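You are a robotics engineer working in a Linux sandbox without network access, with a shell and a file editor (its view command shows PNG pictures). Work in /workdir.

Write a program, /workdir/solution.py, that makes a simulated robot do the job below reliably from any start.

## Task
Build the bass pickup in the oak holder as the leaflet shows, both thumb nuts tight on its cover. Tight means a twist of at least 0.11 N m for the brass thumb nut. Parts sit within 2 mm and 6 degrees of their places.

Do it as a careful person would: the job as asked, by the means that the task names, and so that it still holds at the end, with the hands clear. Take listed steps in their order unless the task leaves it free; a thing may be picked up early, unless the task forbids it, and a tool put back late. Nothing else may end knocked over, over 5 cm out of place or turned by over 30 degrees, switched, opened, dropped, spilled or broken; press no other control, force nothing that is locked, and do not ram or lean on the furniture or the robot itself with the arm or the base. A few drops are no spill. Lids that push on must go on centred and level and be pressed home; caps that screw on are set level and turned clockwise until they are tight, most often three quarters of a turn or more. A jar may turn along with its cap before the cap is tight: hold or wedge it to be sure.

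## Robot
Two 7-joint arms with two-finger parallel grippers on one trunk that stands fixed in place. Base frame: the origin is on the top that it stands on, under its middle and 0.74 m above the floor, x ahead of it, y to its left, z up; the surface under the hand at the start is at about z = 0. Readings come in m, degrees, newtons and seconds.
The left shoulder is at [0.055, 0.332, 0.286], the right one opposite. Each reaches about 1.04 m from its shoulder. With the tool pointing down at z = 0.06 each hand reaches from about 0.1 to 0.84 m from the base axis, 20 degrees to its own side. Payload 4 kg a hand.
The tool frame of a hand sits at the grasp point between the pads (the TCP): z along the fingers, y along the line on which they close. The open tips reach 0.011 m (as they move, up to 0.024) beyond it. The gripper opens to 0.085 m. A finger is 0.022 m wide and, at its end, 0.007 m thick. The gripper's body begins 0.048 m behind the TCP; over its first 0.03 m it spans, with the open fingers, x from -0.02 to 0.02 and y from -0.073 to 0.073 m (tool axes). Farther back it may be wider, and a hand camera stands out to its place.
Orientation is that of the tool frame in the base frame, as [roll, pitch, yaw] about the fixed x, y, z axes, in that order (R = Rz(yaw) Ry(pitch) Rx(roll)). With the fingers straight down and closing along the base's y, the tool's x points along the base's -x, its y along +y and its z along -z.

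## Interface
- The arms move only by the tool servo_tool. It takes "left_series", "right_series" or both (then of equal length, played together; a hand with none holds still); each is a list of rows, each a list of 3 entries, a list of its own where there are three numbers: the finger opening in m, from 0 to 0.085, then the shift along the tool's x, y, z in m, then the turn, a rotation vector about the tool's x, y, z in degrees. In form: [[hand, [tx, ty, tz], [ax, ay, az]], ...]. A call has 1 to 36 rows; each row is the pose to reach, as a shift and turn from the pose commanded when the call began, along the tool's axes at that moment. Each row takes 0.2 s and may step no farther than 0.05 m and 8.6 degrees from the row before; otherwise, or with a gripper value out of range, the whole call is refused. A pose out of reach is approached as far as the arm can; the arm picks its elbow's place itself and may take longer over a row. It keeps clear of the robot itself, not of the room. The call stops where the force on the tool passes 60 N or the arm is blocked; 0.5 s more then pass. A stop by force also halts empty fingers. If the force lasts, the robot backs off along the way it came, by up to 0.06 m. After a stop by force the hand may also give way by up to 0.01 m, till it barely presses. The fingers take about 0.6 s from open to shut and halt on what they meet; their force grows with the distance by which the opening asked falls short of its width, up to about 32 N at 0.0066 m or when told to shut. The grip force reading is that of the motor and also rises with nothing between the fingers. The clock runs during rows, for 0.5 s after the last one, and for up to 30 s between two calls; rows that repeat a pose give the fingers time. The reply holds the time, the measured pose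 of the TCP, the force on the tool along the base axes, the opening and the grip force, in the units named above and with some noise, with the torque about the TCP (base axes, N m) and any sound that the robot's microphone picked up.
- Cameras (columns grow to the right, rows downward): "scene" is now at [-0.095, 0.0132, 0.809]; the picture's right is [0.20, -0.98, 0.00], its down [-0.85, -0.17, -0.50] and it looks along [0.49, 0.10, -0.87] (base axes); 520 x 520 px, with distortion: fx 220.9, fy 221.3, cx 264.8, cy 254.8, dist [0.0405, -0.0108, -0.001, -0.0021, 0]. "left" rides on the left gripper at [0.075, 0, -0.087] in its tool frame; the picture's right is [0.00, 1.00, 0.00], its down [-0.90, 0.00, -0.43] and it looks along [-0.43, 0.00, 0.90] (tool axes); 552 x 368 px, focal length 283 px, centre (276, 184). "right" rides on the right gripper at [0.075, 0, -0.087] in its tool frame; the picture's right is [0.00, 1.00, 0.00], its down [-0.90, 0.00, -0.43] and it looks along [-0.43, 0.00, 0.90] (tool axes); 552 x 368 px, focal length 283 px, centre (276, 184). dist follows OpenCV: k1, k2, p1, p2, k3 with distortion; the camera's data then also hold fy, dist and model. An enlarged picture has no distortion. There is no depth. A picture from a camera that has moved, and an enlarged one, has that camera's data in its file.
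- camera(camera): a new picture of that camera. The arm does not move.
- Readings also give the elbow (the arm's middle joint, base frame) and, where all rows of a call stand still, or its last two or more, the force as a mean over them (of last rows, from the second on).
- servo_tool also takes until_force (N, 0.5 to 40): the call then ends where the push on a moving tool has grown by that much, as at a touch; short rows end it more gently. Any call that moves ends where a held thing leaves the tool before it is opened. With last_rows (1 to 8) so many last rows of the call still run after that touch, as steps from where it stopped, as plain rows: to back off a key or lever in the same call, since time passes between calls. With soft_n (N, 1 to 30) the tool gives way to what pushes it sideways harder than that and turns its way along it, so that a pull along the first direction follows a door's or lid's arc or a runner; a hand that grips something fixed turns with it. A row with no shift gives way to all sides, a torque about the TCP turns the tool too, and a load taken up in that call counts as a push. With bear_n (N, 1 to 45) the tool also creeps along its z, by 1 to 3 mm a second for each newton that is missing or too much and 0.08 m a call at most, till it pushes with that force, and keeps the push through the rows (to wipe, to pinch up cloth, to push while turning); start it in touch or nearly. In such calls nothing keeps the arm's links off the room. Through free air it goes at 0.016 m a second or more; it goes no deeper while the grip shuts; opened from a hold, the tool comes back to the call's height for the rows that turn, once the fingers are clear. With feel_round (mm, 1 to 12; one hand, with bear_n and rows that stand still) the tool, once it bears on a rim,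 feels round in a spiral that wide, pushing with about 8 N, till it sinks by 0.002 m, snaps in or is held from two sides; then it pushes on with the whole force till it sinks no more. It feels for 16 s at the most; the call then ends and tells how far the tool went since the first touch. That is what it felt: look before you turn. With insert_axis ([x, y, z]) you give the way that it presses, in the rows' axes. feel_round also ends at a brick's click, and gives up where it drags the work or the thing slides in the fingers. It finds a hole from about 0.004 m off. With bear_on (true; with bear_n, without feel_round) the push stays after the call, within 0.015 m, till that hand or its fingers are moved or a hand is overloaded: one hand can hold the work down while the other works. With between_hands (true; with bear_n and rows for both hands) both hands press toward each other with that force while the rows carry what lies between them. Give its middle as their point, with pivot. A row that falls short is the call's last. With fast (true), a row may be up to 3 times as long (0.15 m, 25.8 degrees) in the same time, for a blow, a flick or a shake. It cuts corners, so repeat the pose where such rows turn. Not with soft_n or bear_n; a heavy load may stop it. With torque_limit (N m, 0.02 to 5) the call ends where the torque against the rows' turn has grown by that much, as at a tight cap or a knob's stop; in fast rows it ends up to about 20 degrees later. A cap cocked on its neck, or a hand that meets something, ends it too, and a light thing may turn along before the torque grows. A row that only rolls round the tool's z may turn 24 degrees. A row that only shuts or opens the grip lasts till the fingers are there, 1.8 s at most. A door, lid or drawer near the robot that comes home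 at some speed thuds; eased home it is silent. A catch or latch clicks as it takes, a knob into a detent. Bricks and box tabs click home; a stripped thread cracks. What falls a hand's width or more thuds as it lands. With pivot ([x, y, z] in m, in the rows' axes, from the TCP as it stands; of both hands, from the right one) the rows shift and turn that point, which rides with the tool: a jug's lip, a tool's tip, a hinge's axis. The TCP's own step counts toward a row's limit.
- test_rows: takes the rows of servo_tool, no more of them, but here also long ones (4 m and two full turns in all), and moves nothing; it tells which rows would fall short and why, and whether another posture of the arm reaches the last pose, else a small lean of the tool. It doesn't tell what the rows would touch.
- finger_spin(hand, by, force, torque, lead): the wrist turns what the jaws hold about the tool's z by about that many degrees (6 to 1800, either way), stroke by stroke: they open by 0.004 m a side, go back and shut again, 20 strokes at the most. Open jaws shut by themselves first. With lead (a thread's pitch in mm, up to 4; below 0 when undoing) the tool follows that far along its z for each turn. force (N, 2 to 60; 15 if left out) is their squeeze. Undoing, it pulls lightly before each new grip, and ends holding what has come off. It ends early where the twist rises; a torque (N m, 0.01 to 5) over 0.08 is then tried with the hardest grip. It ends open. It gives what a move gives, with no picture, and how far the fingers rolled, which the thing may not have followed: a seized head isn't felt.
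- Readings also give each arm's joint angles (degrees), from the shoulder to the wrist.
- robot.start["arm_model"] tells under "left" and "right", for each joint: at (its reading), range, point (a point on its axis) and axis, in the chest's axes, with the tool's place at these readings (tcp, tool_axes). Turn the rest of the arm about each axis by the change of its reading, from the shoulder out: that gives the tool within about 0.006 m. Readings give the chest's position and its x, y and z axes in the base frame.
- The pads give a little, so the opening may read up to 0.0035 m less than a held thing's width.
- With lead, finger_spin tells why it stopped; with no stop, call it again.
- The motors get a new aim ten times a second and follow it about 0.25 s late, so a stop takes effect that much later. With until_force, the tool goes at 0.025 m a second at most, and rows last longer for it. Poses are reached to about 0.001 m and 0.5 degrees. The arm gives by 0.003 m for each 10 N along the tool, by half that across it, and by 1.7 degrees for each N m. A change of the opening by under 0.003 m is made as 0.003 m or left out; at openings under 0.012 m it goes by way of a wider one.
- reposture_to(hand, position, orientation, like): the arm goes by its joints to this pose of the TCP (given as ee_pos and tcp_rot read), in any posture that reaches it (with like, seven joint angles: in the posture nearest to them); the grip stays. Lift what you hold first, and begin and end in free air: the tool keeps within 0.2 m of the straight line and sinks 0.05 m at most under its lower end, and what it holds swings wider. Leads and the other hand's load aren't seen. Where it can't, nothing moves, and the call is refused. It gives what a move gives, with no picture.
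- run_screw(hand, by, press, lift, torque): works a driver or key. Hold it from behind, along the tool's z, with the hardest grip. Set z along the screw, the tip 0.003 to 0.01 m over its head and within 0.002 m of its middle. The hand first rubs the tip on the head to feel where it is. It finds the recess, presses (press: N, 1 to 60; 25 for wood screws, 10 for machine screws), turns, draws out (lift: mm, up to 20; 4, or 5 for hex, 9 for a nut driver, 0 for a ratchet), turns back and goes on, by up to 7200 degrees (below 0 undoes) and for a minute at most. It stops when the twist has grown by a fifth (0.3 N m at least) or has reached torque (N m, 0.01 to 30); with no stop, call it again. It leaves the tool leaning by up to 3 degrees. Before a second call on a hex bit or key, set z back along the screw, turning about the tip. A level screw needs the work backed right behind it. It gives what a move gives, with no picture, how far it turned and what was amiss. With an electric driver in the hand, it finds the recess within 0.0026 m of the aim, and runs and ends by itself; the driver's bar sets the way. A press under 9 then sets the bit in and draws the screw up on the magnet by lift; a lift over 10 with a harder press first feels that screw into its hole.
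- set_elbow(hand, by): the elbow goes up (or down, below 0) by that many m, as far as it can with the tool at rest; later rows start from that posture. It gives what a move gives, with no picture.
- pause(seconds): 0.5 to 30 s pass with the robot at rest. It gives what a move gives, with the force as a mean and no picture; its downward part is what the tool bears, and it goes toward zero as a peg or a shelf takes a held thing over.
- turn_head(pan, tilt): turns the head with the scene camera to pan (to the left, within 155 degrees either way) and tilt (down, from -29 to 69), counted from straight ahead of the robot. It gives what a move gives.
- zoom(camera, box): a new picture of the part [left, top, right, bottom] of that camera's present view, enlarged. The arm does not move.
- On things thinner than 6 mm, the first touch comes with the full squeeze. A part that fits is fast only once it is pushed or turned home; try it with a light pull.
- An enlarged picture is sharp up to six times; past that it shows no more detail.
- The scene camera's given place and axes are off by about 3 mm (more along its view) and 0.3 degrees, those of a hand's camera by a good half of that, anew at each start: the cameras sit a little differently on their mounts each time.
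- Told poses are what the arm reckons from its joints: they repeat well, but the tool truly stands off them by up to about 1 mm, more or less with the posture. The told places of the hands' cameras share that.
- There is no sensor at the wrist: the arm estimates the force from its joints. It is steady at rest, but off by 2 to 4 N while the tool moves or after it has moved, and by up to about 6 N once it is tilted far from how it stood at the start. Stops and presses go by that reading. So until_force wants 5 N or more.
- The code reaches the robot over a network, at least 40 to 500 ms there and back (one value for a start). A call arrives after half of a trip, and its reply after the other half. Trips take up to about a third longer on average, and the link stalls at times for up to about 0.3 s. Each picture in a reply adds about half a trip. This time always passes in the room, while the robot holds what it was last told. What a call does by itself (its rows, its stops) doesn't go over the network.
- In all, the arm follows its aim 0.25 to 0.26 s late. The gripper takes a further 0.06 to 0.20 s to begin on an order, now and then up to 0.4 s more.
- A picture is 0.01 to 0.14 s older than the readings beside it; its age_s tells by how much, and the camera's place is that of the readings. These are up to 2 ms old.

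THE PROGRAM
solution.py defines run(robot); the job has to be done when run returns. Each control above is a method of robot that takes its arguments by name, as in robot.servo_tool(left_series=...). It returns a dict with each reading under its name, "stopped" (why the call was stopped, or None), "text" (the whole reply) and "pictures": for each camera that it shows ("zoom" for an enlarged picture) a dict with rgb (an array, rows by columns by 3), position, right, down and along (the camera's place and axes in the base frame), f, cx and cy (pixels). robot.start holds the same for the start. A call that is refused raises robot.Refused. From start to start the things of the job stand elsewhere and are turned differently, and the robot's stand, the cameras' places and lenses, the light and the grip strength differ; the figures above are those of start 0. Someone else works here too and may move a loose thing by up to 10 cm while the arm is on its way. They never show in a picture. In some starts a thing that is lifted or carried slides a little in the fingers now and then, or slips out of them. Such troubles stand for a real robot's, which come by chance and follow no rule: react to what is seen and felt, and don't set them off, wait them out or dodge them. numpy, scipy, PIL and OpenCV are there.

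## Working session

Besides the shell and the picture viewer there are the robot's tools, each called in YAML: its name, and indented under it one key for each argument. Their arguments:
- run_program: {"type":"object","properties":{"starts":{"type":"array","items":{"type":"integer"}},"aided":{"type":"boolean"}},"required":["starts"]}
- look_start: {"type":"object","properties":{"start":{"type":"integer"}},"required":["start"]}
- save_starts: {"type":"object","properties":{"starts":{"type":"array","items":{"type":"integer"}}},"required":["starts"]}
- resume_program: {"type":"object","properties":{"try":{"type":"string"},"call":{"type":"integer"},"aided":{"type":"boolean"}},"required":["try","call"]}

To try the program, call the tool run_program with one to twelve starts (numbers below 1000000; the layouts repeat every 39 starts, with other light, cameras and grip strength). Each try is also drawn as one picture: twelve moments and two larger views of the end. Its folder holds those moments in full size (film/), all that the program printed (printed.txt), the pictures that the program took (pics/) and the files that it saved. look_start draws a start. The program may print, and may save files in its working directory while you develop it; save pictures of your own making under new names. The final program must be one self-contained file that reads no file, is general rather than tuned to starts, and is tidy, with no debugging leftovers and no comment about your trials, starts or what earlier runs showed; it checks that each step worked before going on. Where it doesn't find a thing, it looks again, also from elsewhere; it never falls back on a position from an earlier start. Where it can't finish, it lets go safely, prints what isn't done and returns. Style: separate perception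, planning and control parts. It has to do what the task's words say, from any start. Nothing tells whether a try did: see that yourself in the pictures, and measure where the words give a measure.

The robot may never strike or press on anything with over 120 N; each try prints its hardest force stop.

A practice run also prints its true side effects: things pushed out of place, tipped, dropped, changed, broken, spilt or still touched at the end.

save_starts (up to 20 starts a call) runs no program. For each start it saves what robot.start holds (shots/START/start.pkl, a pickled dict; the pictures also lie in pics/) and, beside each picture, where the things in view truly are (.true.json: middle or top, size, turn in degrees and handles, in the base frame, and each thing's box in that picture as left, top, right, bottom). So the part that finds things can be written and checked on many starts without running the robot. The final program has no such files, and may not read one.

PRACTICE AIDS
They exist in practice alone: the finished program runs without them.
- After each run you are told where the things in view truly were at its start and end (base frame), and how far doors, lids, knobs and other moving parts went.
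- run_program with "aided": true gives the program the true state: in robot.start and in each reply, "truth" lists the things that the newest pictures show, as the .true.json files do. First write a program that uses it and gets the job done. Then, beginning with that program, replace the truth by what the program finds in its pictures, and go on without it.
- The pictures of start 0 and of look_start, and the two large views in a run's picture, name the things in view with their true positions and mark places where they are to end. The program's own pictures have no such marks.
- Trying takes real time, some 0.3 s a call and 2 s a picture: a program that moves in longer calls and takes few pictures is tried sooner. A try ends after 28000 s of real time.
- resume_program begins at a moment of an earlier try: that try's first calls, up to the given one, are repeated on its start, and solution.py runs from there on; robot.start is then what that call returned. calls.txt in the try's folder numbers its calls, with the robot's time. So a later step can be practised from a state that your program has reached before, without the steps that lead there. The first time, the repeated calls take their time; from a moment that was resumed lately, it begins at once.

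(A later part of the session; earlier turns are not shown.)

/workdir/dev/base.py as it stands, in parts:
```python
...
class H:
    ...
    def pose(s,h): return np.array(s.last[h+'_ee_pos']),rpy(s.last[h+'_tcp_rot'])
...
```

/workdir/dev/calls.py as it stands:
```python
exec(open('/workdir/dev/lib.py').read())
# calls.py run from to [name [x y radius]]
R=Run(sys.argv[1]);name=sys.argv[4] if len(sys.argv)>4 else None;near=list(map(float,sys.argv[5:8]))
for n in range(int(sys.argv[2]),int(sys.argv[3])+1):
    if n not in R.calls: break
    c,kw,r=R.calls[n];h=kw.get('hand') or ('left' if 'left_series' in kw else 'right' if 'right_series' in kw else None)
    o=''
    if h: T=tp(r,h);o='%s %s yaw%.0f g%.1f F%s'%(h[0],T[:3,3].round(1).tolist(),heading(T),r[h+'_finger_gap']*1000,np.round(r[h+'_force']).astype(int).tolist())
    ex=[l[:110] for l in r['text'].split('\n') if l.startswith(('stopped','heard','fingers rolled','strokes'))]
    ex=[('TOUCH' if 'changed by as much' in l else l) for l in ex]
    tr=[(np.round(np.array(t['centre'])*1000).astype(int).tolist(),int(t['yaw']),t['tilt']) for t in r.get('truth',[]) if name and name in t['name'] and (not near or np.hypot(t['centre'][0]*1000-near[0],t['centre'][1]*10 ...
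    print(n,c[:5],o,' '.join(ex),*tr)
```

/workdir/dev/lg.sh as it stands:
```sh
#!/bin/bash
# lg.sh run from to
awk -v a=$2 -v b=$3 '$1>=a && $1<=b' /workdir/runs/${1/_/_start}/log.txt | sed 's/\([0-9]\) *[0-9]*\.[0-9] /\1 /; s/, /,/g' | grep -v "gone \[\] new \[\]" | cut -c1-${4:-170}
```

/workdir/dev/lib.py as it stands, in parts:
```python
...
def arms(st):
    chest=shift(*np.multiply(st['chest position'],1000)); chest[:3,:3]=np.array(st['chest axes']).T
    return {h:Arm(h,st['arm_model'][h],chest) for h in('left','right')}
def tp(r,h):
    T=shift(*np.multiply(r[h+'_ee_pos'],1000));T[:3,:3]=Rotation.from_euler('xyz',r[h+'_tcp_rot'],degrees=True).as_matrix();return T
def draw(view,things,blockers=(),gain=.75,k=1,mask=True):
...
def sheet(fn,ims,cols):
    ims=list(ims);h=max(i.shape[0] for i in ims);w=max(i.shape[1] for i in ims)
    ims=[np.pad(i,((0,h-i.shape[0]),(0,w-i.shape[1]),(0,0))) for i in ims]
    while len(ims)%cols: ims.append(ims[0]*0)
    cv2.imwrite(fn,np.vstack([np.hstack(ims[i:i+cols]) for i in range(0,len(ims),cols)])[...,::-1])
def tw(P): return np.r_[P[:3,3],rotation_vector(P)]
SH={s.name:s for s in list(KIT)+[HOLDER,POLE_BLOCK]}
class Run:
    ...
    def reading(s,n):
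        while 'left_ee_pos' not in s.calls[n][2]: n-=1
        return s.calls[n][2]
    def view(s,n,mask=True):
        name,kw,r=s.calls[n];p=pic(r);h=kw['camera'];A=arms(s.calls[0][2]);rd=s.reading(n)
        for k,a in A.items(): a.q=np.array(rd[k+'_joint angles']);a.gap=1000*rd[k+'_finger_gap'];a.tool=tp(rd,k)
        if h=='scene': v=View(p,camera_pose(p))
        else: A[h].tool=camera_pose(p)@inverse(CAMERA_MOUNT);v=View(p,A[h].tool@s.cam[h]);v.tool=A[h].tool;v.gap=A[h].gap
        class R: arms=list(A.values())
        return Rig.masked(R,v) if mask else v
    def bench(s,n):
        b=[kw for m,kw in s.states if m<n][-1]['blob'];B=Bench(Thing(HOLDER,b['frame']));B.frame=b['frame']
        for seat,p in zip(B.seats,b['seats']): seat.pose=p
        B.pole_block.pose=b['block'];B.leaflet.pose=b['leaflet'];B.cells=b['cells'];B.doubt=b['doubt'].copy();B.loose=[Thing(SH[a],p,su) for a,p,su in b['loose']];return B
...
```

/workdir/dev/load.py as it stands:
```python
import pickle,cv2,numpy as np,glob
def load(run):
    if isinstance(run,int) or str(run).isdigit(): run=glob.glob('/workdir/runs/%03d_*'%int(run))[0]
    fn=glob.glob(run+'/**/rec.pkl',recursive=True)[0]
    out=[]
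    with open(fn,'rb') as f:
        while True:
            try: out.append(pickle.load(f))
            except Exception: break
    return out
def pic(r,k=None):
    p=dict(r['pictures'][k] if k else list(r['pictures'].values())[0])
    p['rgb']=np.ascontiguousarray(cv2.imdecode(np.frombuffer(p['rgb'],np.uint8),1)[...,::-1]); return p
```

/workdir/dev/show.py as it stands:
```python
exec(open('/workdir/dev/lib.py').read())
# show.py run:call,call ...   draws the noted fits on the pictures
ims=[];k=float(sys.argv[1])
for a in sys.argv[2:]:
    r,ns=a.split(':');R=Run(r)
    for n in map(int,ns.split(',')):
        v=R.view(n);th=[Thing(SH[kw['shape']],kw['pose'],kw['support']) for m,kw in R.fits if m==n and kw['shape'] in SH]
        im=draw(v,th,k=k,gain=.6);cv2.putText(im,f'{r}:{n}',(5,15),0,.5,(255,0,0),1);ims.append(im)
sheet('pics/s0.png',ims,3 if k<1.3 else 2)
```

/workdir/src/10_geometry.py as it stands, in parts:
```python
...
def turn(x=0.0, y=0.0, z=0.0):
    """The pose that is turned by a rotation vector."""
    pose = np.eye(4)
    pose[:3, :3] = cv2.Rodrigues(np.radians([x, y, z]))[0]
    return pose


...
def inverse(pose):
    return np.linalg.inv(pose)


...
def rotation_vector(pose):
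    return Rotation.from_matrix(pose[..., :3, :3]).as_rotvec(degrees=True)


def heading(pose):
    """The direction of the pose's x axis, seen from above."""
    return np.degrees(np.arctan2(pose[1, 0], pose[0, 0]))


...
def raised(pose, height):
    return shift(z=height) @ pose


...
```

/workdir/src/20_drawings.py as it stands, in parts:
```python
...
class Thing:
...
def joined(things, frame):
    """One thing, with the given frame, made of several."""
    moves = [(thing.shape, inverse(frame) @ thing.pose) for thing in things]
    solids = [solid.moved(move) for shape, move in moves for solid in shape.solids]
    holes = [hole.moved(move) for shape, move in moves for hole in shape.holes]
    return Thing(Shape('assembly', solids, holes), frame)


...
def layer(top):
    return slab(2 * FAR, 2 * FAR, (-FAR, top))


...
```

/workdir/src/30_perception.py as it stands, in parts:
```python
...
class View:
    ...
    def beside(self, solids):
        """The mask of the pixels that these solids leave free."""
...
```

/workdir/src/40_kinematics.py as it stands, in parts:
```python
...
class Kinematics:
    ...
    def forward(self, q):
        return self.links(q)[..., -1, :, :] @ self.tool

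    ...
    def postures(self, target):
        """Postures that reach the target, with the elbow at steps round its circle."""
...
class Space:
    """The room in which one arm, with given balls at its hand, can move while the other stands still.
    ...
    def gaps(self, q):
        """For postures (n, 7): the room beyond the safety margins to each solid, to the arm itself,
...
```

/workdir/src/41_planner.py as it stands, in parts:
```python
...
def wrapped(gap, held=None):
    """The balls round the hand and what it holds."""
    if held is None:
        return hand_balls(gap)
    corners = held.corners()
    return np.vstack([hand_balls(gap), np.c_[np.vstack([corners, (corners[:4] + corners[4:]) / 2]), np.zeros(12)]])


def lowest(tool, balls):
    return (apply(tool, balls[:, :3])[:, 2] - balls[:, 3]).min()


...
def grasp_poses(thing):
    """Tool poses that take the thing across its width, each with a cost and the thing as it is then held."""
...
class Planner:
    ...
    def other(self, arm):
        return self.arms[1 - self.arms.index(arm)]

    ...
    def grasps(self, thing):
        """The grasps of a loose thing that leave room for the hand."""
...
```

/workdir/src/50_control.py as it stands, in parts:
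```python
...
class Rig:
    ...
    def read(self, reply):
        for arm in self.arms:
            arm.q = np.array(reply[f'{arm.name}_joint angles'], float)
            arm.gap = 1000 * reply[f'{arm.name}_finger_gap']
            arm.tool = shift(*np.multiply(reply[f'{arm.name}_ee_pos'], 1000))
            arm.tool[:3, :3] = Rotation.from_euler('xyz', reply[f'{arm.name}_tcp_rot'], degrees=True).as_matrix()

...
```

View /workdir/pics/s0.png

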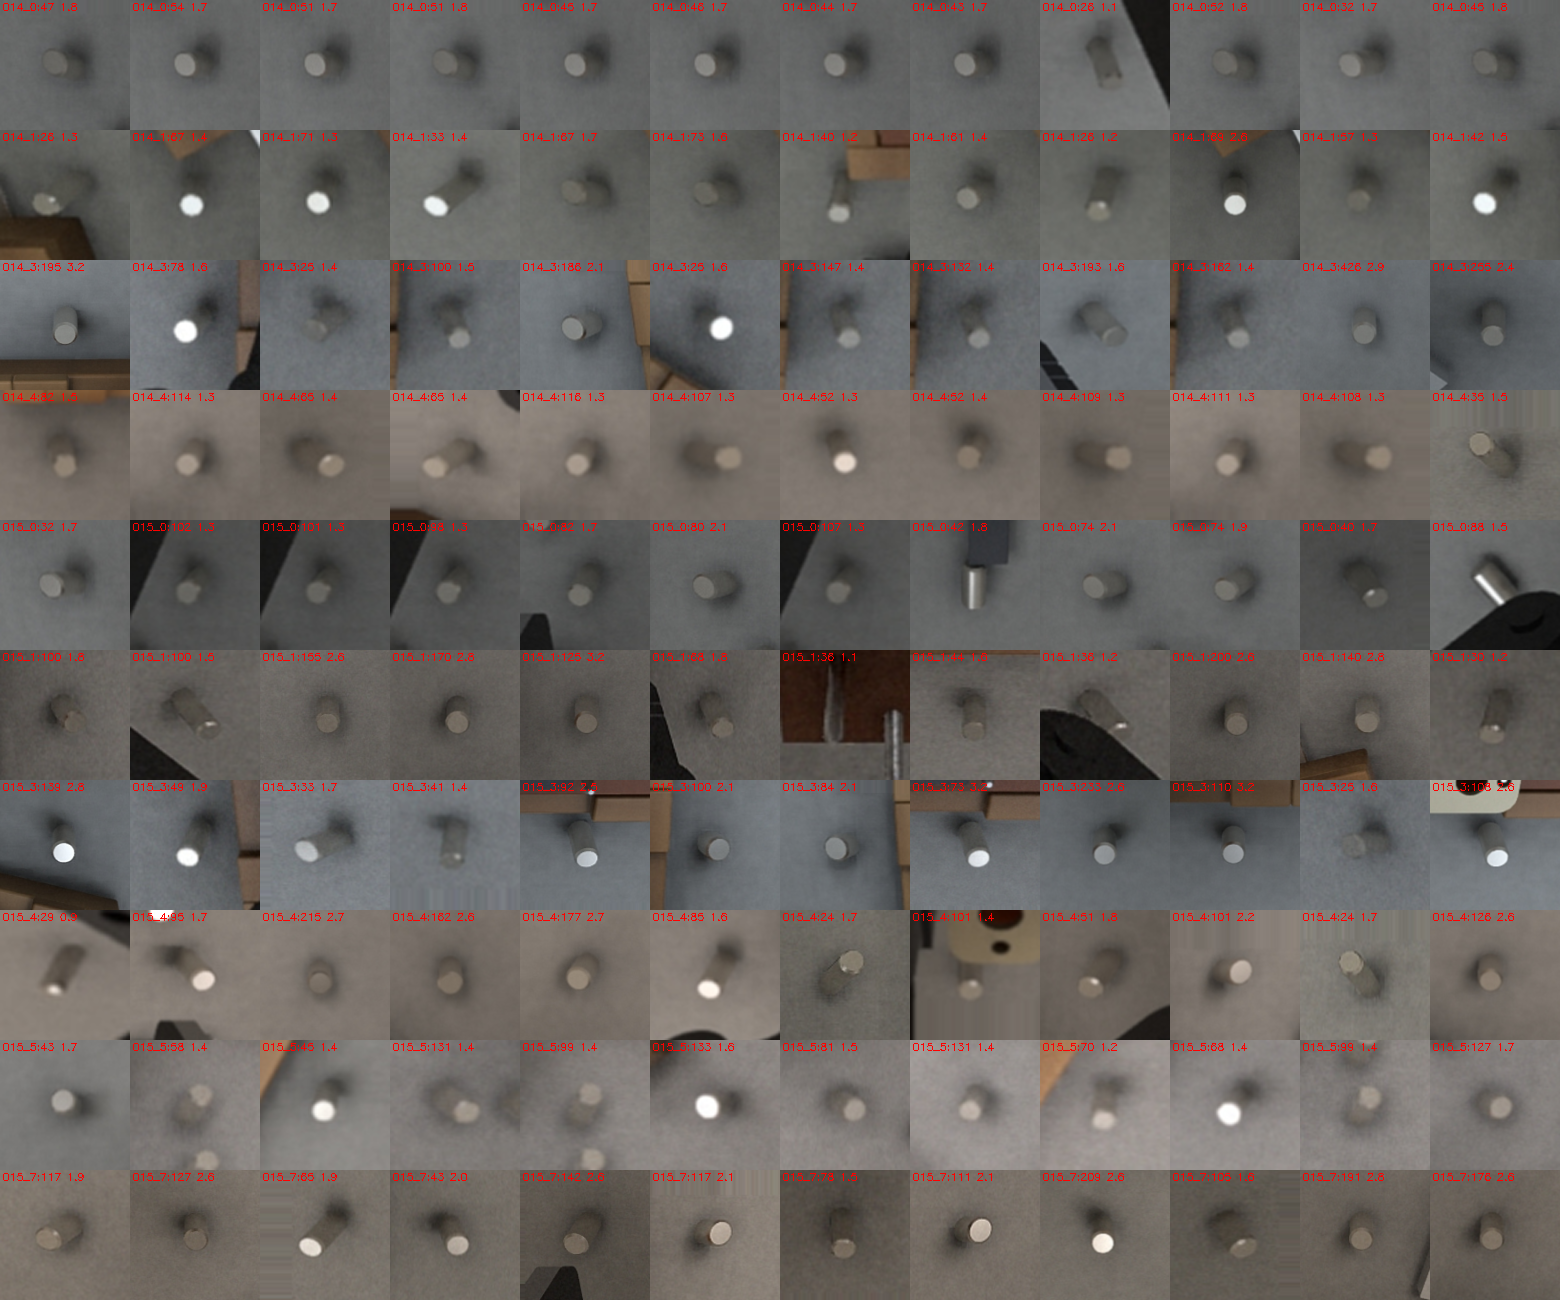

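```bash
cd /workdir; dev/lg.sh 015_3 106 135 200; python3 dev/calls.py 015_3 108 130 "steel pole" 334 277 130 | cut -c1-260 | head -30
```

```text
 108 register s0.40 d=[-0.1,0.4,0.4,-0.1,0.0,-0.1]
 108 inspect True [0.2,-0.8,-0.2,-1.5,-0.1,-0.2] s0.70
 108 remeasure near coil off=[0.2,-0.5,-0.0,-0.0,0.0,-0.2]
 108 attempt == near coil done
 108 fetching [pole@[277.0,124.3,9.5] h0 up1.00 s0.58,Move(left [277.0,124.3,35.2] tilt0 yaw0 gap26 c3.3)]
 110 fetching [pole@[276.9,123.5,9.5] h0 up1.00 s0.53,Move(left [276.9,123.5,35.2] tilt0 yaw0 gap26 c2.8)]
 112 lower -0.1 err [-0.   0.1]
 116 held [-0.3,0.1,-0.0,0.1,0.5,-0.0] s0.54
 116 register s0.51 d=[-0.7,0.2,-0.5,0.0,-0.0,-0.1]
 116 remeasure far coil off=[0.3,0.1,-0.0,-0.0,0.0,-0.0]
 116 bring [far pole 1] -> Move(left [346.2,141.6,63.1] tilt0 yaw90 gap14 c0.3)
 118 lower -0.5 err [-1.   0.3]
 119 lower 11.4 err [-0.8  0.1]
 121 held [1.5,-0.1,0.2,0.1,-2.2,0.0] s0.19
 121 register s0.54 d=[0.1,-0.3,0.1,0.0,-0.0,-0.0]
 121 remeasure far coil off=[0.3,0.1,-0.0,-0.0,0.0,-0.0]
 122 lower 0.4 err [0.4 0.1]
 123 lower 9.8 err [0.5 0.5]
 125 held [0.9,0.1,-0.4,-0.0,3.5,0.0] s0.16
 125 register s0.53 d=[-0.0,0.2,0.0,0.0,-0.0,-0.1]
 125 remeasure far coil off=[0.3,0.1,-0.0,-0.0,0.0,0.0]
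 126 lower 0.6 err [-0.2 -0.1]
 127 lower 7.6 err [-0.3 -0.8]
 129 held [0.2,-0.3,0.2,-0.0,-2.0,-0.0] s0.26
 129 register s0.50 d=[0.2,-0.1,-0.3,-0.0,0.0,0.0]
 129 remeasure far coil off=[0.3,0.1,-0.0,-0.0,0.0,0.0]
 130 lower -0.4 err [-0.4  1.1]
 131 lower 6.6 err [-0.4 -0.3]
 135 register s0.52 d=[-0.2,-0.0,0.0,-0.0,-0.0,0.1]
 135 inspect False [-0.1,0.1,8.4,-0.1,-0.0,-0.0] s0.14
108 zoom   ([232, 280, 10], 52, 0) ([369, 304, 10], 143, 0) ([333, 379, 10], -7, 0) ([325, 321, 10], 144, 0)
109 repos l [276.8, 124.2, 106.9] yaw-0 g85.0 F[0, 0, 1]  ([232, 280, 10], 52, 0) ([369, 304, 10], 143, 0) ([333, 379, 10], -7, 0) ([325, 321, 10], 144, 0)
110 zoom   ([369, 304, 10], 143, 0) ([333, 379, 10], -7, 0) ([325, 321, 10], 144, 0)
111 servo l [277.4, 123.3, 106.9] yaw0 g26.1 F[0, 0, 1]  ([369, 304, 10], 143, 0) ([333, 379, 10], -7, 0) ([325, 321, 10], 144, 0)
112 servo l [276.9, 123.6, 35.1] yaw0 g26.1 F[0, 0, 1]  ([369, 304, 10], 143, 0) ([333, 379, 10], -7, 0) ([325, 321, 10], 144, 0)
113 servo l [276.9, 123.6, 35.3] yaw0 g9.7 F[0, 1, 2]  ([369, 304, 10], 143, 0) ([333, 379, 10], -7, 0) ([325, 321, 10], 144, 0)
114 servo l [276.7, 123.9, 107.1] yaw0 g9.4 F[0, 0, 0]  ([369, 304, 10], 143, 0) ([333, 379, 10], -7, 0) ([325, 321, 10], 144, 0)
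115 repos l [346.2, 142.0, 106.9] yaw90 g9.4 F[0, 2, -1]  ([369, 304, 10], 143, 0) ([333, 379, 10], -7, 0) ([325, 321, 10], 144, 0)
116 zoom   ([369, 304, 10], 143, 0) ([333, 379, 10], -7, 0) ([325, 321, 10], 144, 0)
117 servo l [346.1, 141.8, 107.0] yaw90 g9.4 F[1, 1, -1]  ([369, 304, 10], 143, 0) ([333, 379, 10], -7, 0) ([325, 321, 10], 144, 0)
118 servo l [345.2, 141.9, 79.6] yaw90 g9.4 F[0, 1, 0]  ([369, 304, 10], 143, 0) ([333, 379, 10], -7, 0) ([325, 321, 10], 144, 0)
119 servo l [346.3, 141.4, 76.5] yaw90 g9.7 F[0, 1, 0] TOUCH ([369, 304, 10], 143, 0) ([333, 379, 10], -7, 0) ([325, 321, 10], 144, 0)
120 servo l [346.6, 141.4, 81.9] yaw90 g9.7 F[0, 1, 0]  ([369, 304, 10], 143, 0) ([333, 379, 10], -7, 0) ([325, 321, 10], 144, 0)
121 zoom   ([369, 304, 10], 143, 0) ([333, 379, 10], -7, 0) ([325, 321, 10], 144, 0)
122 servo l [346.8, 141.6, 80.4] yaw90 g9.7 F[0, 0, 0]  ([369, 304, 10], 143, 0) ([333, 379, 10], -7, 0) ([325, 321, 10], 144, 0)
123 servo l [346.5, 141.9, 75.3] yaw90 g9.4 F[0, 1, 1] TOUCH ([369, 304, 10], 143, 0) ([333, 379, 10], -7, 0) ([325, 321, 10], 144, 0)
124 servo l [346.2, 141.8, 81.9] yaw90 g9.4 F[0, 1, 1]  ([369, 304, 10], 143, 0) ([333, 379, 10], -7, 0) ([325, 321, 10], 144, 0)
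125 zoom   ([369, 304, 10], 143, 0) ([333, 379, 10], -7, 0) ([325, 321, 10], 144, 0)
126 servo l [346.1, 139.0, 80.9] yaw90 g9.4 F[0, 0, 1]  ([369, 304, 10], 143, 0) ([333, 379, 10], -7, 0) ([325, 321, 10], 144, 0)
127 servo l [346.2, 138.4, 72.9] yaw90 g9.4 F[0, 1, 0] TOUCH ([369, 304, 10], 143, 0) ([333, 379, 10], -7, 0) ([325, 321, 10], 144, 0)
128 servo l [346.1, 139.5, 82.0] yaw90 g9.4 F[0, 2, 0]  ([369, 304, 10], 143, 0) ([333, 379, 10], -7, 0) ([325, 321, 10], 144, 0)
129 zoom   ([369, 304, 10], 143, 0) ([333, 379, 10], -7, 0) ([325, 321, 10], 144, 0)
130 servo l [345.7, 140.0, 79.6] yaw90 g9.4 F[0, 1, 0]  ([369, 304, 10], 143, 0) ([333, 379, 10], -7, 0) ([325, 321, 10], 144, 0)
```

```bash
cd /workdir; python3 - <<'E'
exec(open('/workdir/dev/lib.py').read())
for rn in ['014_0','014_1','014_3','014_4','015_0','015_1','015_3','015_4','015_5','015_7']:
    R=Run(rn);t0=None;picks=0
    for n,(c,kw,r) in R.calls.items():
        h=kw.get('hand') or ('left' if 'left_series' in kw else 'right' if 'right_series' in kw else None)
        if not h: continue
        g=r[h+'_finger_gap']*1000
        if c=='servo_tool' and kw[h+'_series'][0][0]==0 and t0 is None and g>3: t0=r['time'];p0=tp(r,h)[:3,3];picks+=1;n0=n;w=g
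        elif t0 is not None and g<3:
            print(rn,'slip',n,c,'after %.1fs'%(r['time']-t0),'calls',n-n0,'w%.0f'%w,'from',p0,'at',tp(r,h)[:3,3],r['stopped'],[l for l in r['text'].split('\n') if l.startswith('heard')]);t0=None
        elif c=='servo_tool' and kw[h+'_series'][0][0]>0: t0=None
    print(rn,'picks',picks,'calls',len(R.calls),'time',R.reading(max(R.calls))['time'])
E
```

```text
014_0 picks 1 calls 57 time 93.3
014_1 picks 2 calls 83 time 148.0
014_3 picks 21 calls 619 time 938.0
014_4 picks 2 calls 119 time 279.7
015_0 picks 4 calls 114 time 210.2
015_1 slip 307 finger_spin after 208.0s calls 9 w14 from [ 335.8 -245.6   28.1] at [333.4  11.8  80.6] the grip shut on nothing []
015_1 picks 29 calls 455 time 1033.1
015_3 picks 9 calls 432 time 644.1
015_4 picks 20 calls 365 time 1089.6
015_5 slip 37 reposture_to after 4.4s calls 2 w52 from [ 219.5 -181.7   21.1] at [322.1  -1.7  93.7] stopped (left hand): the held thing left the tool; the commanded pose is now the measured one []
015_5 picks 1 calls 136 time 270.9
015_7 picks 13 calls 290 time 613.7
```

```bash
cd /workdir; python3 dev/show.py 1.4 015_3:116,121,125,135; python3 - <<'E'
exec(open('/workdir/dev/lib.py').read())
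R=Run('015_3')
for n in (110,116,121,125,129,135):
    print(n,[(t['centre'],t['yaw'],t['tilt']) for t in R.calls[n][2]['truth'] if t['name'] in('steel pole','wound coil') and t['centre'][1]<.2])
E
```

```text
110 [([0.346, 0.178, 0.035], -90.0, 0), ([0.323, 0.178, 0.035], -90.0, 0), ([0.438, 0.198, 0.01], 177.0, 0), ([0.395, 0.118, 0.01], -77.0, 0), ([0.277, 0.123, 0.01], 152.0, 0)]
116 [([0.346, 0.178, 0.035], -90.0, 0), ([0.323, 0.178, 0.035], -90.0, 0), ([0.438, 0.198, 0.01], 177.0, 0), ([0.395, 0.118, 0.01], -77.0, 0), ([0.346, 0.143, 0.081], -119.0, 1)]
121 [([0.346, 0.178, 0.035], -90.0, 0), ([0.323, 0.178, 0.035], -90.0, 0), ([0.438, 0.198, 0.01], 177.0, 0), ([0.395, 0.118, 0.01], -77.0, 0), ([0.346, 0.144, 0.057], -120.0, 12)]
125 [([0.346, 0.178, 0.035], -90.0, 0), ([0.323, 0.178, 0.035], -90.0, 0), ([0.438, 0.198, 0.01], 177.0, 0), ([0.395, 0.118, 0.01], -77.0, 0), ([0.346, 0.143, 0.058], -121.0, 21)]
129 [([0.346, 0.178, 0.035], -90.0, 0), ([0.323, 0.178, 0.035], -90.0, 0), ([0.438, 0.198, 0.01], 177.0, 0), ([0.395, 0.118, 0.01], -77.0, 0), ([0.346, 0.143, 0.059], -126.0, 37)]
135 [([0.346, 0.178, 0.035], -90.0, 0), ([0.323, 0.178, 0.035], -90.0, 0), ([0.438, 0.198, 0.01], 177.0, 0), ([0.395, 0.118, 0.01], -77.0, 0), ([0.346, 0.139, 0.046], -158.0, 74)]
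```

View /workdir/pics/s0.png

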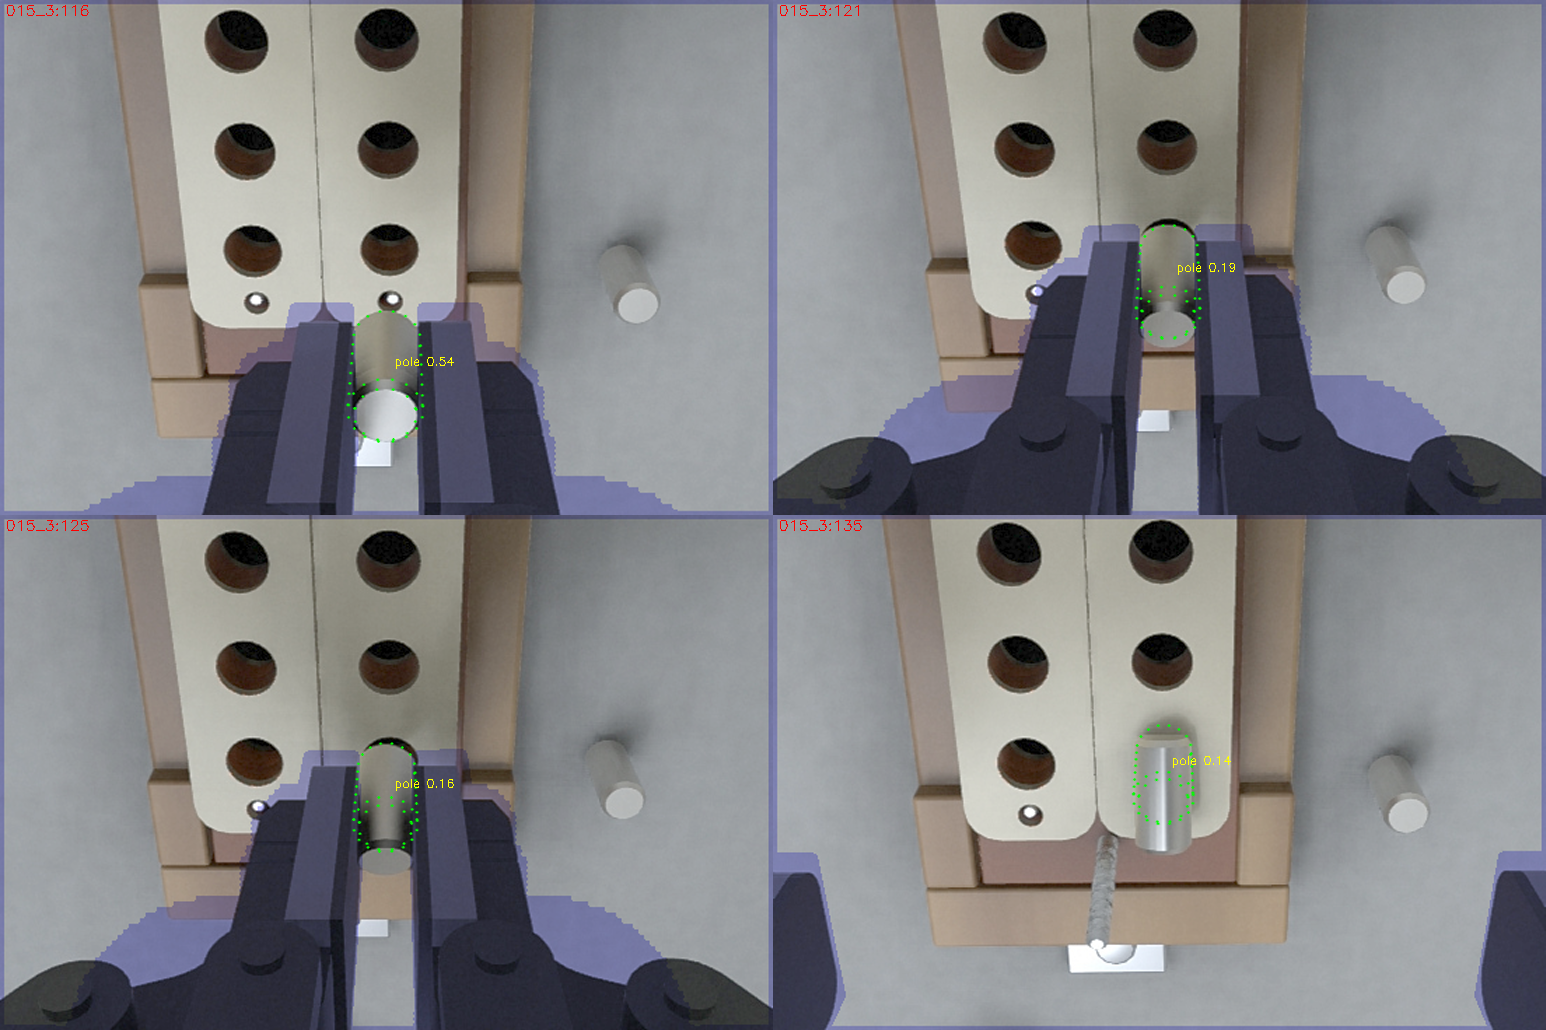

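```bash
cd /workdir; for r in 014_3 015_1 015_4 015_7; do echo $r; grep -A4 "bring \[.*pole" runs/${r/_/_start}/log.txt | grep lower | awk '{printf "%s ", $4} END {print ""}'; done; grep -n SETBACK runs/015_start7/log.txt | head -4;  python3 - <<'E'
exec(open('/workdir/dev/lib.py').read())
np.set_printoptions(precision=2)
for rn in ['014_3','015_1','015_4','015_7']:
    R=Run(rn);o=[];o2=[]
    for n,kw in R.fits:
        if kw['by']=='measure_held' and kw['shape']=='pole':
            v=R.view(n)
            t=fit(v,POLE,kw['pose'],[3,.5,5,.4,2,.4],1.0)
            o.append((round((inverse(kw['pose'])@t.pose)[2,3],1),round(t.support,2)))
            B=R.bench(n);P=joined(B.built,B.frame);v.usable&=v.beside(t.solids)
            a=fit(v,P.shape,B.frame,[2,2,3,.05,.05,.5],2.0,least=.15)
            b=fit(v,P.shape,B.frame,[2,2,3,.5,.5,.5],2.0,least=.15)
            o2.append((round(a.pose[2,3],1),round(b.pose[2,3],1),*rotation_vector(turn(z=-heading(b.pose))@b.pose)[:2].round(2).tolist()))
    print(rn,[tuple(map(float,x)) for x in o]);print('   ',[tuple(map(float,x)) for x in o2])
E
```

```text
014_3
-0.8 -0.2 0.0 0.5 0.1 1.1 0.2 1.1 0.2 0.8 -0.9 0.5 0.2 0.6 1.2 15.7 0.1 13.2 0.3 12.2 0.6 10.2 1.0 1.4 15.4 -0.6 12.6 -0.1 11.5 0.2 0.9 15.3 0.4 13.4 0.6 11.1 
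015_1
-0.7 0.8 -0.5 1.3 0.1 1.3 -0.1 1.0 -0.1 0.3 -0.0 0.7 0.1 0.0 -0.2 0.3 0.4 0.4 -0.1 0.8 
015_4
-0.1 0.0 0.2 11.5 -0.3 0.1 -0.2 0.2 -0.3 0.3 -0.1 11.1 -0.2 1.4 -0.3 1.0 0.3 1.2 -0.1 0.4 
015_7
-0.2 0.2 -0.3 10.9 -0.2 1.1 0.1 0.7 -0.2 1.1 -0.1 1.1 -0.1 0.2 -0.3 1.1 
58:  82  16.6 !! SETBACK far coil the coil is not in the fingers
180: 227  36.2 !! SETBACK near pole 2 the pole has gone from its place
197: 248  40.6 !! SETBACK near pole 3 the pole has gone from its place
202: 252  41.2 !! SETBACK near pole 3 the pole cannot be got at
014_3 [(0.5, 0.66), (0.2, 0.63), (0.1, 0.64), (0.3, 0.66), (0.8, 0.54), (-0.0, 0.59), (0.6, 0.61), (-0.2, 0.6), (0.7, 0.55), (1.0, 0.52), (0.9, 0.47), (1.2, 0.52), (1.2, 0.52), (0.5, 0.52), (0.8, 0.54), (2.6, 0.53), (1.9, 0.51), (2.7, 0.49), (2.3, 0.44), (1.0, 0.55), (1.2, 0.53), (2.1, 0.45), (1.1, 0.52), (1.8, 0.53), (2.0, 0.5), (2.0, 0.53), (2.1, 0.45), (1.8, 0.51), (1.7, 0.49), (1.7, 0.52), (1.5, 0.53), (1.3, 0.47), (2.0, 0.41), (1.9, 0.42), (1.2, 0.51), (0.8, 0.54), (-0.5, 0.54), (0.6, 0.53), (0.6, 0.5), (1.4, 0.52), (1.7, 0.54), (1.8, 0.54), (1.6, 0.58), (1.3, 0.57), (0.7, 0.52), (1.8, 0.52), (2.4, 0.5), (1.0, 0.52), (1.5, 0.49), (2.1, 0.48), (1.2, 0.53), (3.4, 0.41), (2.9, 0.39), (2.0, 0.49), (2.6, 0.42), (2.1, 0.51), (2.3, 0.52), (-0.2, 0.61), (0.1, 0.56), (1.6, 0.55), (2.4, 0.48), (4.0, 0.51), (2.5, 0.51), (1.8, 0.58), (1.7, 0.5), (1.1, 0.57), (2.0, 0.52), (1.6, 0.54), (1.0, 0.57), (1.7, 0.51), (1.4, 0.58), (1.6, 0.45), (2.9, 0.48), (2.1, 0.52), (2.5, 0.49), (1.9, 0.55), (1.9, 0.51), (1.6, 0.53)]
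    [(1.8, 2.0, 0.13, 0.4), (1.6, 1.6, 0.42, 0.16), (1.2, 1.4, 0.47, 0.25), (1.0, 1.0, 0.27, 0.23), (1.2, 1.3, 0.29, 0.5), (1.3, 1.5, 0.13, 0.03), (1.6, 1.6, 0.36, 0.29), (1.5, 1.5, 0.68, -0.05), (1.3, 1.3, 0.7, 0.05), (1.2, 1.2, 0.74, 0.03), (1.2, 1.2, 0.72, 0.07), (1.4, 1.4, 0.72, 0.04), (1.2, 1.2, 0.79, 0.07), (1.2, 1.2, 0.73, 0.12), (1.4, 1.4, 0.58, 0.19), (1.5, 1.5, 0.59, 0.13), (1.2, 1.2, 0.63, 0.2), (1.1, 1.1, 0.81, 0.13), (1.0, 1.1, 0.91, 0.03), (1.0, 1.1, 0.97, 0.11), (0.7, 0.9, 1.0, 0.13), (1.4, 1.4, 0.76, -0.03), (1.0, 1.0, 0.83, 0.18), (1.1, 1.2, 0.85, 0.16), (1.2, 1.2, 0.86, 0.18), (1.2, 1.3, 0.83, 0.08), (1.1, 1.2, 0.9, 0.06), (1.1, 1.2, 0.88, 0.04), (1.1, 1.2, 0.87, -0.0), (1.3, 1.4, 0.88, 0.02), (1.2, 1.3, 0.94, -0.02), (1.3, 1.3, 0.87, 0.2), (1.0, 1.0, 0.96, 0.16), (1.0, 1.1, 0.98, 0.17), (0.9, 1.0, 1.0, 0.12), (1.4, 1.4, 0.93, 0.29), (1.4, 1.4, 0.91, 0.22), (1.2, 1.2, 0.91, 0.35), (1.3, 1.3, 0.92, 0.35), (1.0, 1.1, 0.97, 0.35), (1.5, 1.4, 0.91, 0.46), (1.2, 1.1, 0.89, 0.51), (1.6, 1.7, 0.94, 0.22), (1.2, 1.2, 0.92, 0.2), (1.5, 1.5, 0.91, 0.21), (1.4, 1.4, 0.92, 0.26), (1.2, 1.2, 0.9, 0.25), (1.5, 1.5, 0.94, 0.25), (1.4, 1.5, 1.0, 0.31), (1.3, 1.4, 0.95, 0.06), (1.3, 1.4, 1.0, 0.29), (1.5, 1.5, 1.03, 0.31), (1.2, 1.3, 1.07, 0.3), (1.3, 1.4, 1.06, 0.19), (1.1, 1.2, 1.11, 0.18), (1.3, 1.3, 1.07, 0.23), (1.4, 1.5, 1.06, 0.14), (1.5, 1.6, 1.04, 0.18), (1.3, 1.4, 1.01, 0.26), (1.5, 1.5, 0.98, 0.23), (1.3, 1.4, 0.9, 0.22), (1.1, 1.2, 1.0, 0.28), (1.3, 1.4, 1.0, 0.24), (1.4, 1.4, 1.0, 0.24), (1.5, 1.6, 1.06, 0.23), (1.5, 1.5, 0.95, 0.17), (1.3, 1.3, 1.0, 0.28), (1.3, 1.4, 1.04, 0.24), (1.3, 1.4, 1.01, 0.08), (1.1, 1.2, 0.97, 0.18), (1.4, 1.5, 1.06, 0.22), (1.4, 1.6, 1.04, 0.0), (1.5, 1.5, 0.99, 0.24), (1.2, 1.2, 1.0, 0.24), (1.1, 1.2, 1.06, 0.23), (1.3, 1.4, 1.08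, 0.14), (1.2, 1.3, 1.05, 0.21), (1.1, 1.2, 1.02, 0.12)]
015_1 [(-0.3, 0.61), (0.4, 0.47), (0.2, 0.58), (0.1, 0.46), (-0.3, 0.57), (0.2, 0.61), (0.5, 0.51), (0.6, 0.45), (0.8, 0.44), (-0.2, 0.47)]
    [(1.1, 1.1, 0.75, -0.29), (0.4, 0.5, 0.44, -0.41), (0.3, -0.4, -0.36, -0.47), (0.5, 0.4, 0.07, -0.14), (1.5, 1.7, -0.2, 0.28), (1.1, 1.1, 0.25, 0.11), (1.3, 1.3, -0.05, 0.11), (1.4, 1.4, -0.21, 0.21), (1.4, 1.4, 0.41, 0.19), (1.2, 1.4, 0.96, -0.12)]
015_4 [(-0.3, 0.51), (0.1, 0.53), (-0.9, 0.68), (0.1, 0.48), (-0.0, 0.47), (-0.8, 0.58), (0.2, 0.56), (-0.9, 0.53), (-0.5, 0.48), (-1.1, 0.44), (0.2, 0.63), (-0.9, 0.41), (-0.8, 0.58)]
    [(1.1, 1.1, -0.04, 0.02), (1.0, 0.9, 0.28, 0.21), (0.8, 0.8, 0.16, 0.1), (1.1, 1.2, -0.43, 0.55), (1.6, 1.9, 0.14, 0.87), (1.3, 1.8, 0.14, 0.82), (1.3, 1.2, 0.11, 0.48), (1.0, 1.0, 0.13, 0.24), (1.1, 1.0, 0.2, 0.32), (0.6, 0.9, 0.64, -0.15), (0.4, 0.8, 0.9, 0.26), (0.8, 1.1, 0.64, 0.36), (1.0, 1.3, 0.5, 0.42)]
015_7 [(0.5, 0.58), (0.0, 0.62), (-0.4, 0.52), (-0.1, 0.49), (-0.4, 0.7), (0.1, 0.57), (-0.2, 0.6), (1.1, 0.44), (0.5, 0.41)]
    [(1.3, 1.4, 0.56, -0.08), (1.0, 1.0, 0.12, -0.16), (2.2, 1.6, 1.15, 0.34), (1.0, 0.9, 0.54, -0.23), (1.3, 1.2, 0.82, 0.19), (1.1, 1.1, 0.69, 0.16), (0.3, 1.9, 1.22, -0.4), (1.8, 1.8, 1.08, 0.22), (0.7, 0.9, 1.08, -0.31)]
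```

```bash
cd /workdir; python3 - <<'E'
exec(open('/workdir/dev/lib.py').read())
R=Run('015_0');B=R.bench(98);A=arms(R.calls[0][2]);P=Planner([A['right'],A['left']]);P.bench=B
for a in A.values(): a.q=REST.copy();a.tool=a.kinematics.forward(a.q)
t=[t for t in B.loose if t.shape is COIL][0];print(t.middle,heading(t.pose),B.frame[:3,3],tw(B.leaflet.pose))
g=P.grasps(t);print(len(g),len(list(grasp_poses(t))))
for m in g[:60:3]:
    out=[]
    for a in A.values():
        above=raised(m.tool,max(0,m.hover-lowest(m.tool,wrapped(min(m.gap,30),m.held))))
        q=a.kinematics.postures(above)
        if len(q):
            S=Space(a,wrapped(85),B.fixtures+[layer(52)],P.other(a),REST);G=S.gaps(q);k=G.min(1).argmax();out.append((a.name,len(q),G[k].min().round(),G[k].argmin()))
    print(m.tool[:3,3],round(np.degrees(np.arcsin(m.tool[2,0]))),round(heading(m.tool)),round(m.cost,1),out)
v=R.view(98);sheet('pics/s0.png',[draw(v,B.loose+[B.leaflet]),draw(R.view(9),B.loose+[B.leaflet])],2)
E
```

```text
[539.8 365.5   7. ] 106.93642074586246 [333.9  77.3   0.4] [520.5  77.3   0.8  -0.   -0.   90.3]
2 162
[541.  361.9  31. ] 10 -73 6.4 [('left', 44, np.float64(-31.0), np.int64(0))]
```

View /workdir/pics/s0.png

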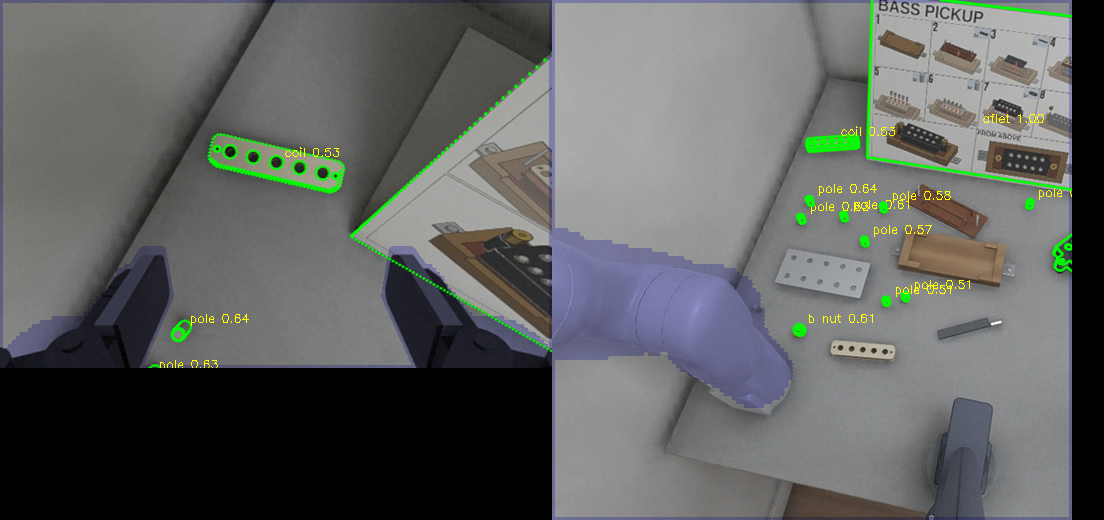

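```bash
cd /workdir; python3 - <<'E'
exec(open('/workdir/dev/lib.py').read())
import collections
D=collections.Counter()
for rn in ['015_1','015_4','015_7','015_3']:
    R=Run(rn)
    for n,(c,kw,r) in R.calls.items():
        if c=='zoom':
            for t in r.get('truth',[]):
                if t['foot_top_z'][0]<.047 and t['tilt']==0: D[(t['name'],tuple(t['size']),tuple(t['foot_top_z']),t['centre'][2])]+=1
for k,v in sorted(D.items()):
    if v>3: print(k,v)
R=Run('015_4');ims=[]
for n in (289,295,317,335,362,43):
    v=R.view(n);B=R.bench(n+1 if n not in(317,43) else n+2)
    th=[Thing(SH[kw['shape']],kw['pose'],kw['support']) for m,kw in R.fits if m==n and kw['shape'] in SH]
    ims.append(draw(v,th,k=1.4,gain=.5,mask=False))
sheet('pics/s0.png',ims,2)
E
```

```text
('bar magnet', (0.087, 0.015, 0.007), (0.0, 0.007), 0.003) 172
('bar magnet', (0.087, 0.015, 0.007), (0.021, 0.028), 0.024) 510
('brass thumb nut', (0.015, 0.015, 0.012), (0.0, 0.012), 0.006) 438
('brass thumb nut', (0.015, 0.015, 0.012), (0.045, 0.057), 0.051) 18
('burnt valve', (0.039, 0.039, 0.107), (0.01, 0.117), 0.063) 111
('output valve', (0.039, 0.039, 0.107), (0.01, 0.117), 0.063) 10
('pickup base plate', (0.148, 0.052, 0.038), (0.0, 0.038), 0.019) 68
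('pickup base plate', (0.148, 0.052, 0.038), (0.016, 0.054), 0.035) 273
('pickup cover', (0.144, 0.052, 0.024), (0.0, 0.024), 0.012) 265
('pickup cover', (0.144, 0.052, 0.024), (0.021, 0.045), 0.033) 26
('pickup leaflet', (0.42, 0.193, 0.265), (0.0, 0.265), 0.133) 169
('pole block', (0.152, 0.068, 0.011), (0.0, 0.011), 0.006) 174
('scrap tray', (0.135, 0.15, 0.03), (0.0, 0.03), 0.015) 5
('steel pole', (0.01, 0.01, 0.019), (0.0, 0.019), 0.01) 1482
('steel pole', (0.01, 0.01, 0.019), (0.028, 0.047), 0.037) 816
('wound coil', (0.102, 0.023, 0.014), (0.0, 0.014), 0.007) 223
('wound coil', (0.102, 0.023, 0.014), (0.028, 0.042), 0.035) 459
```

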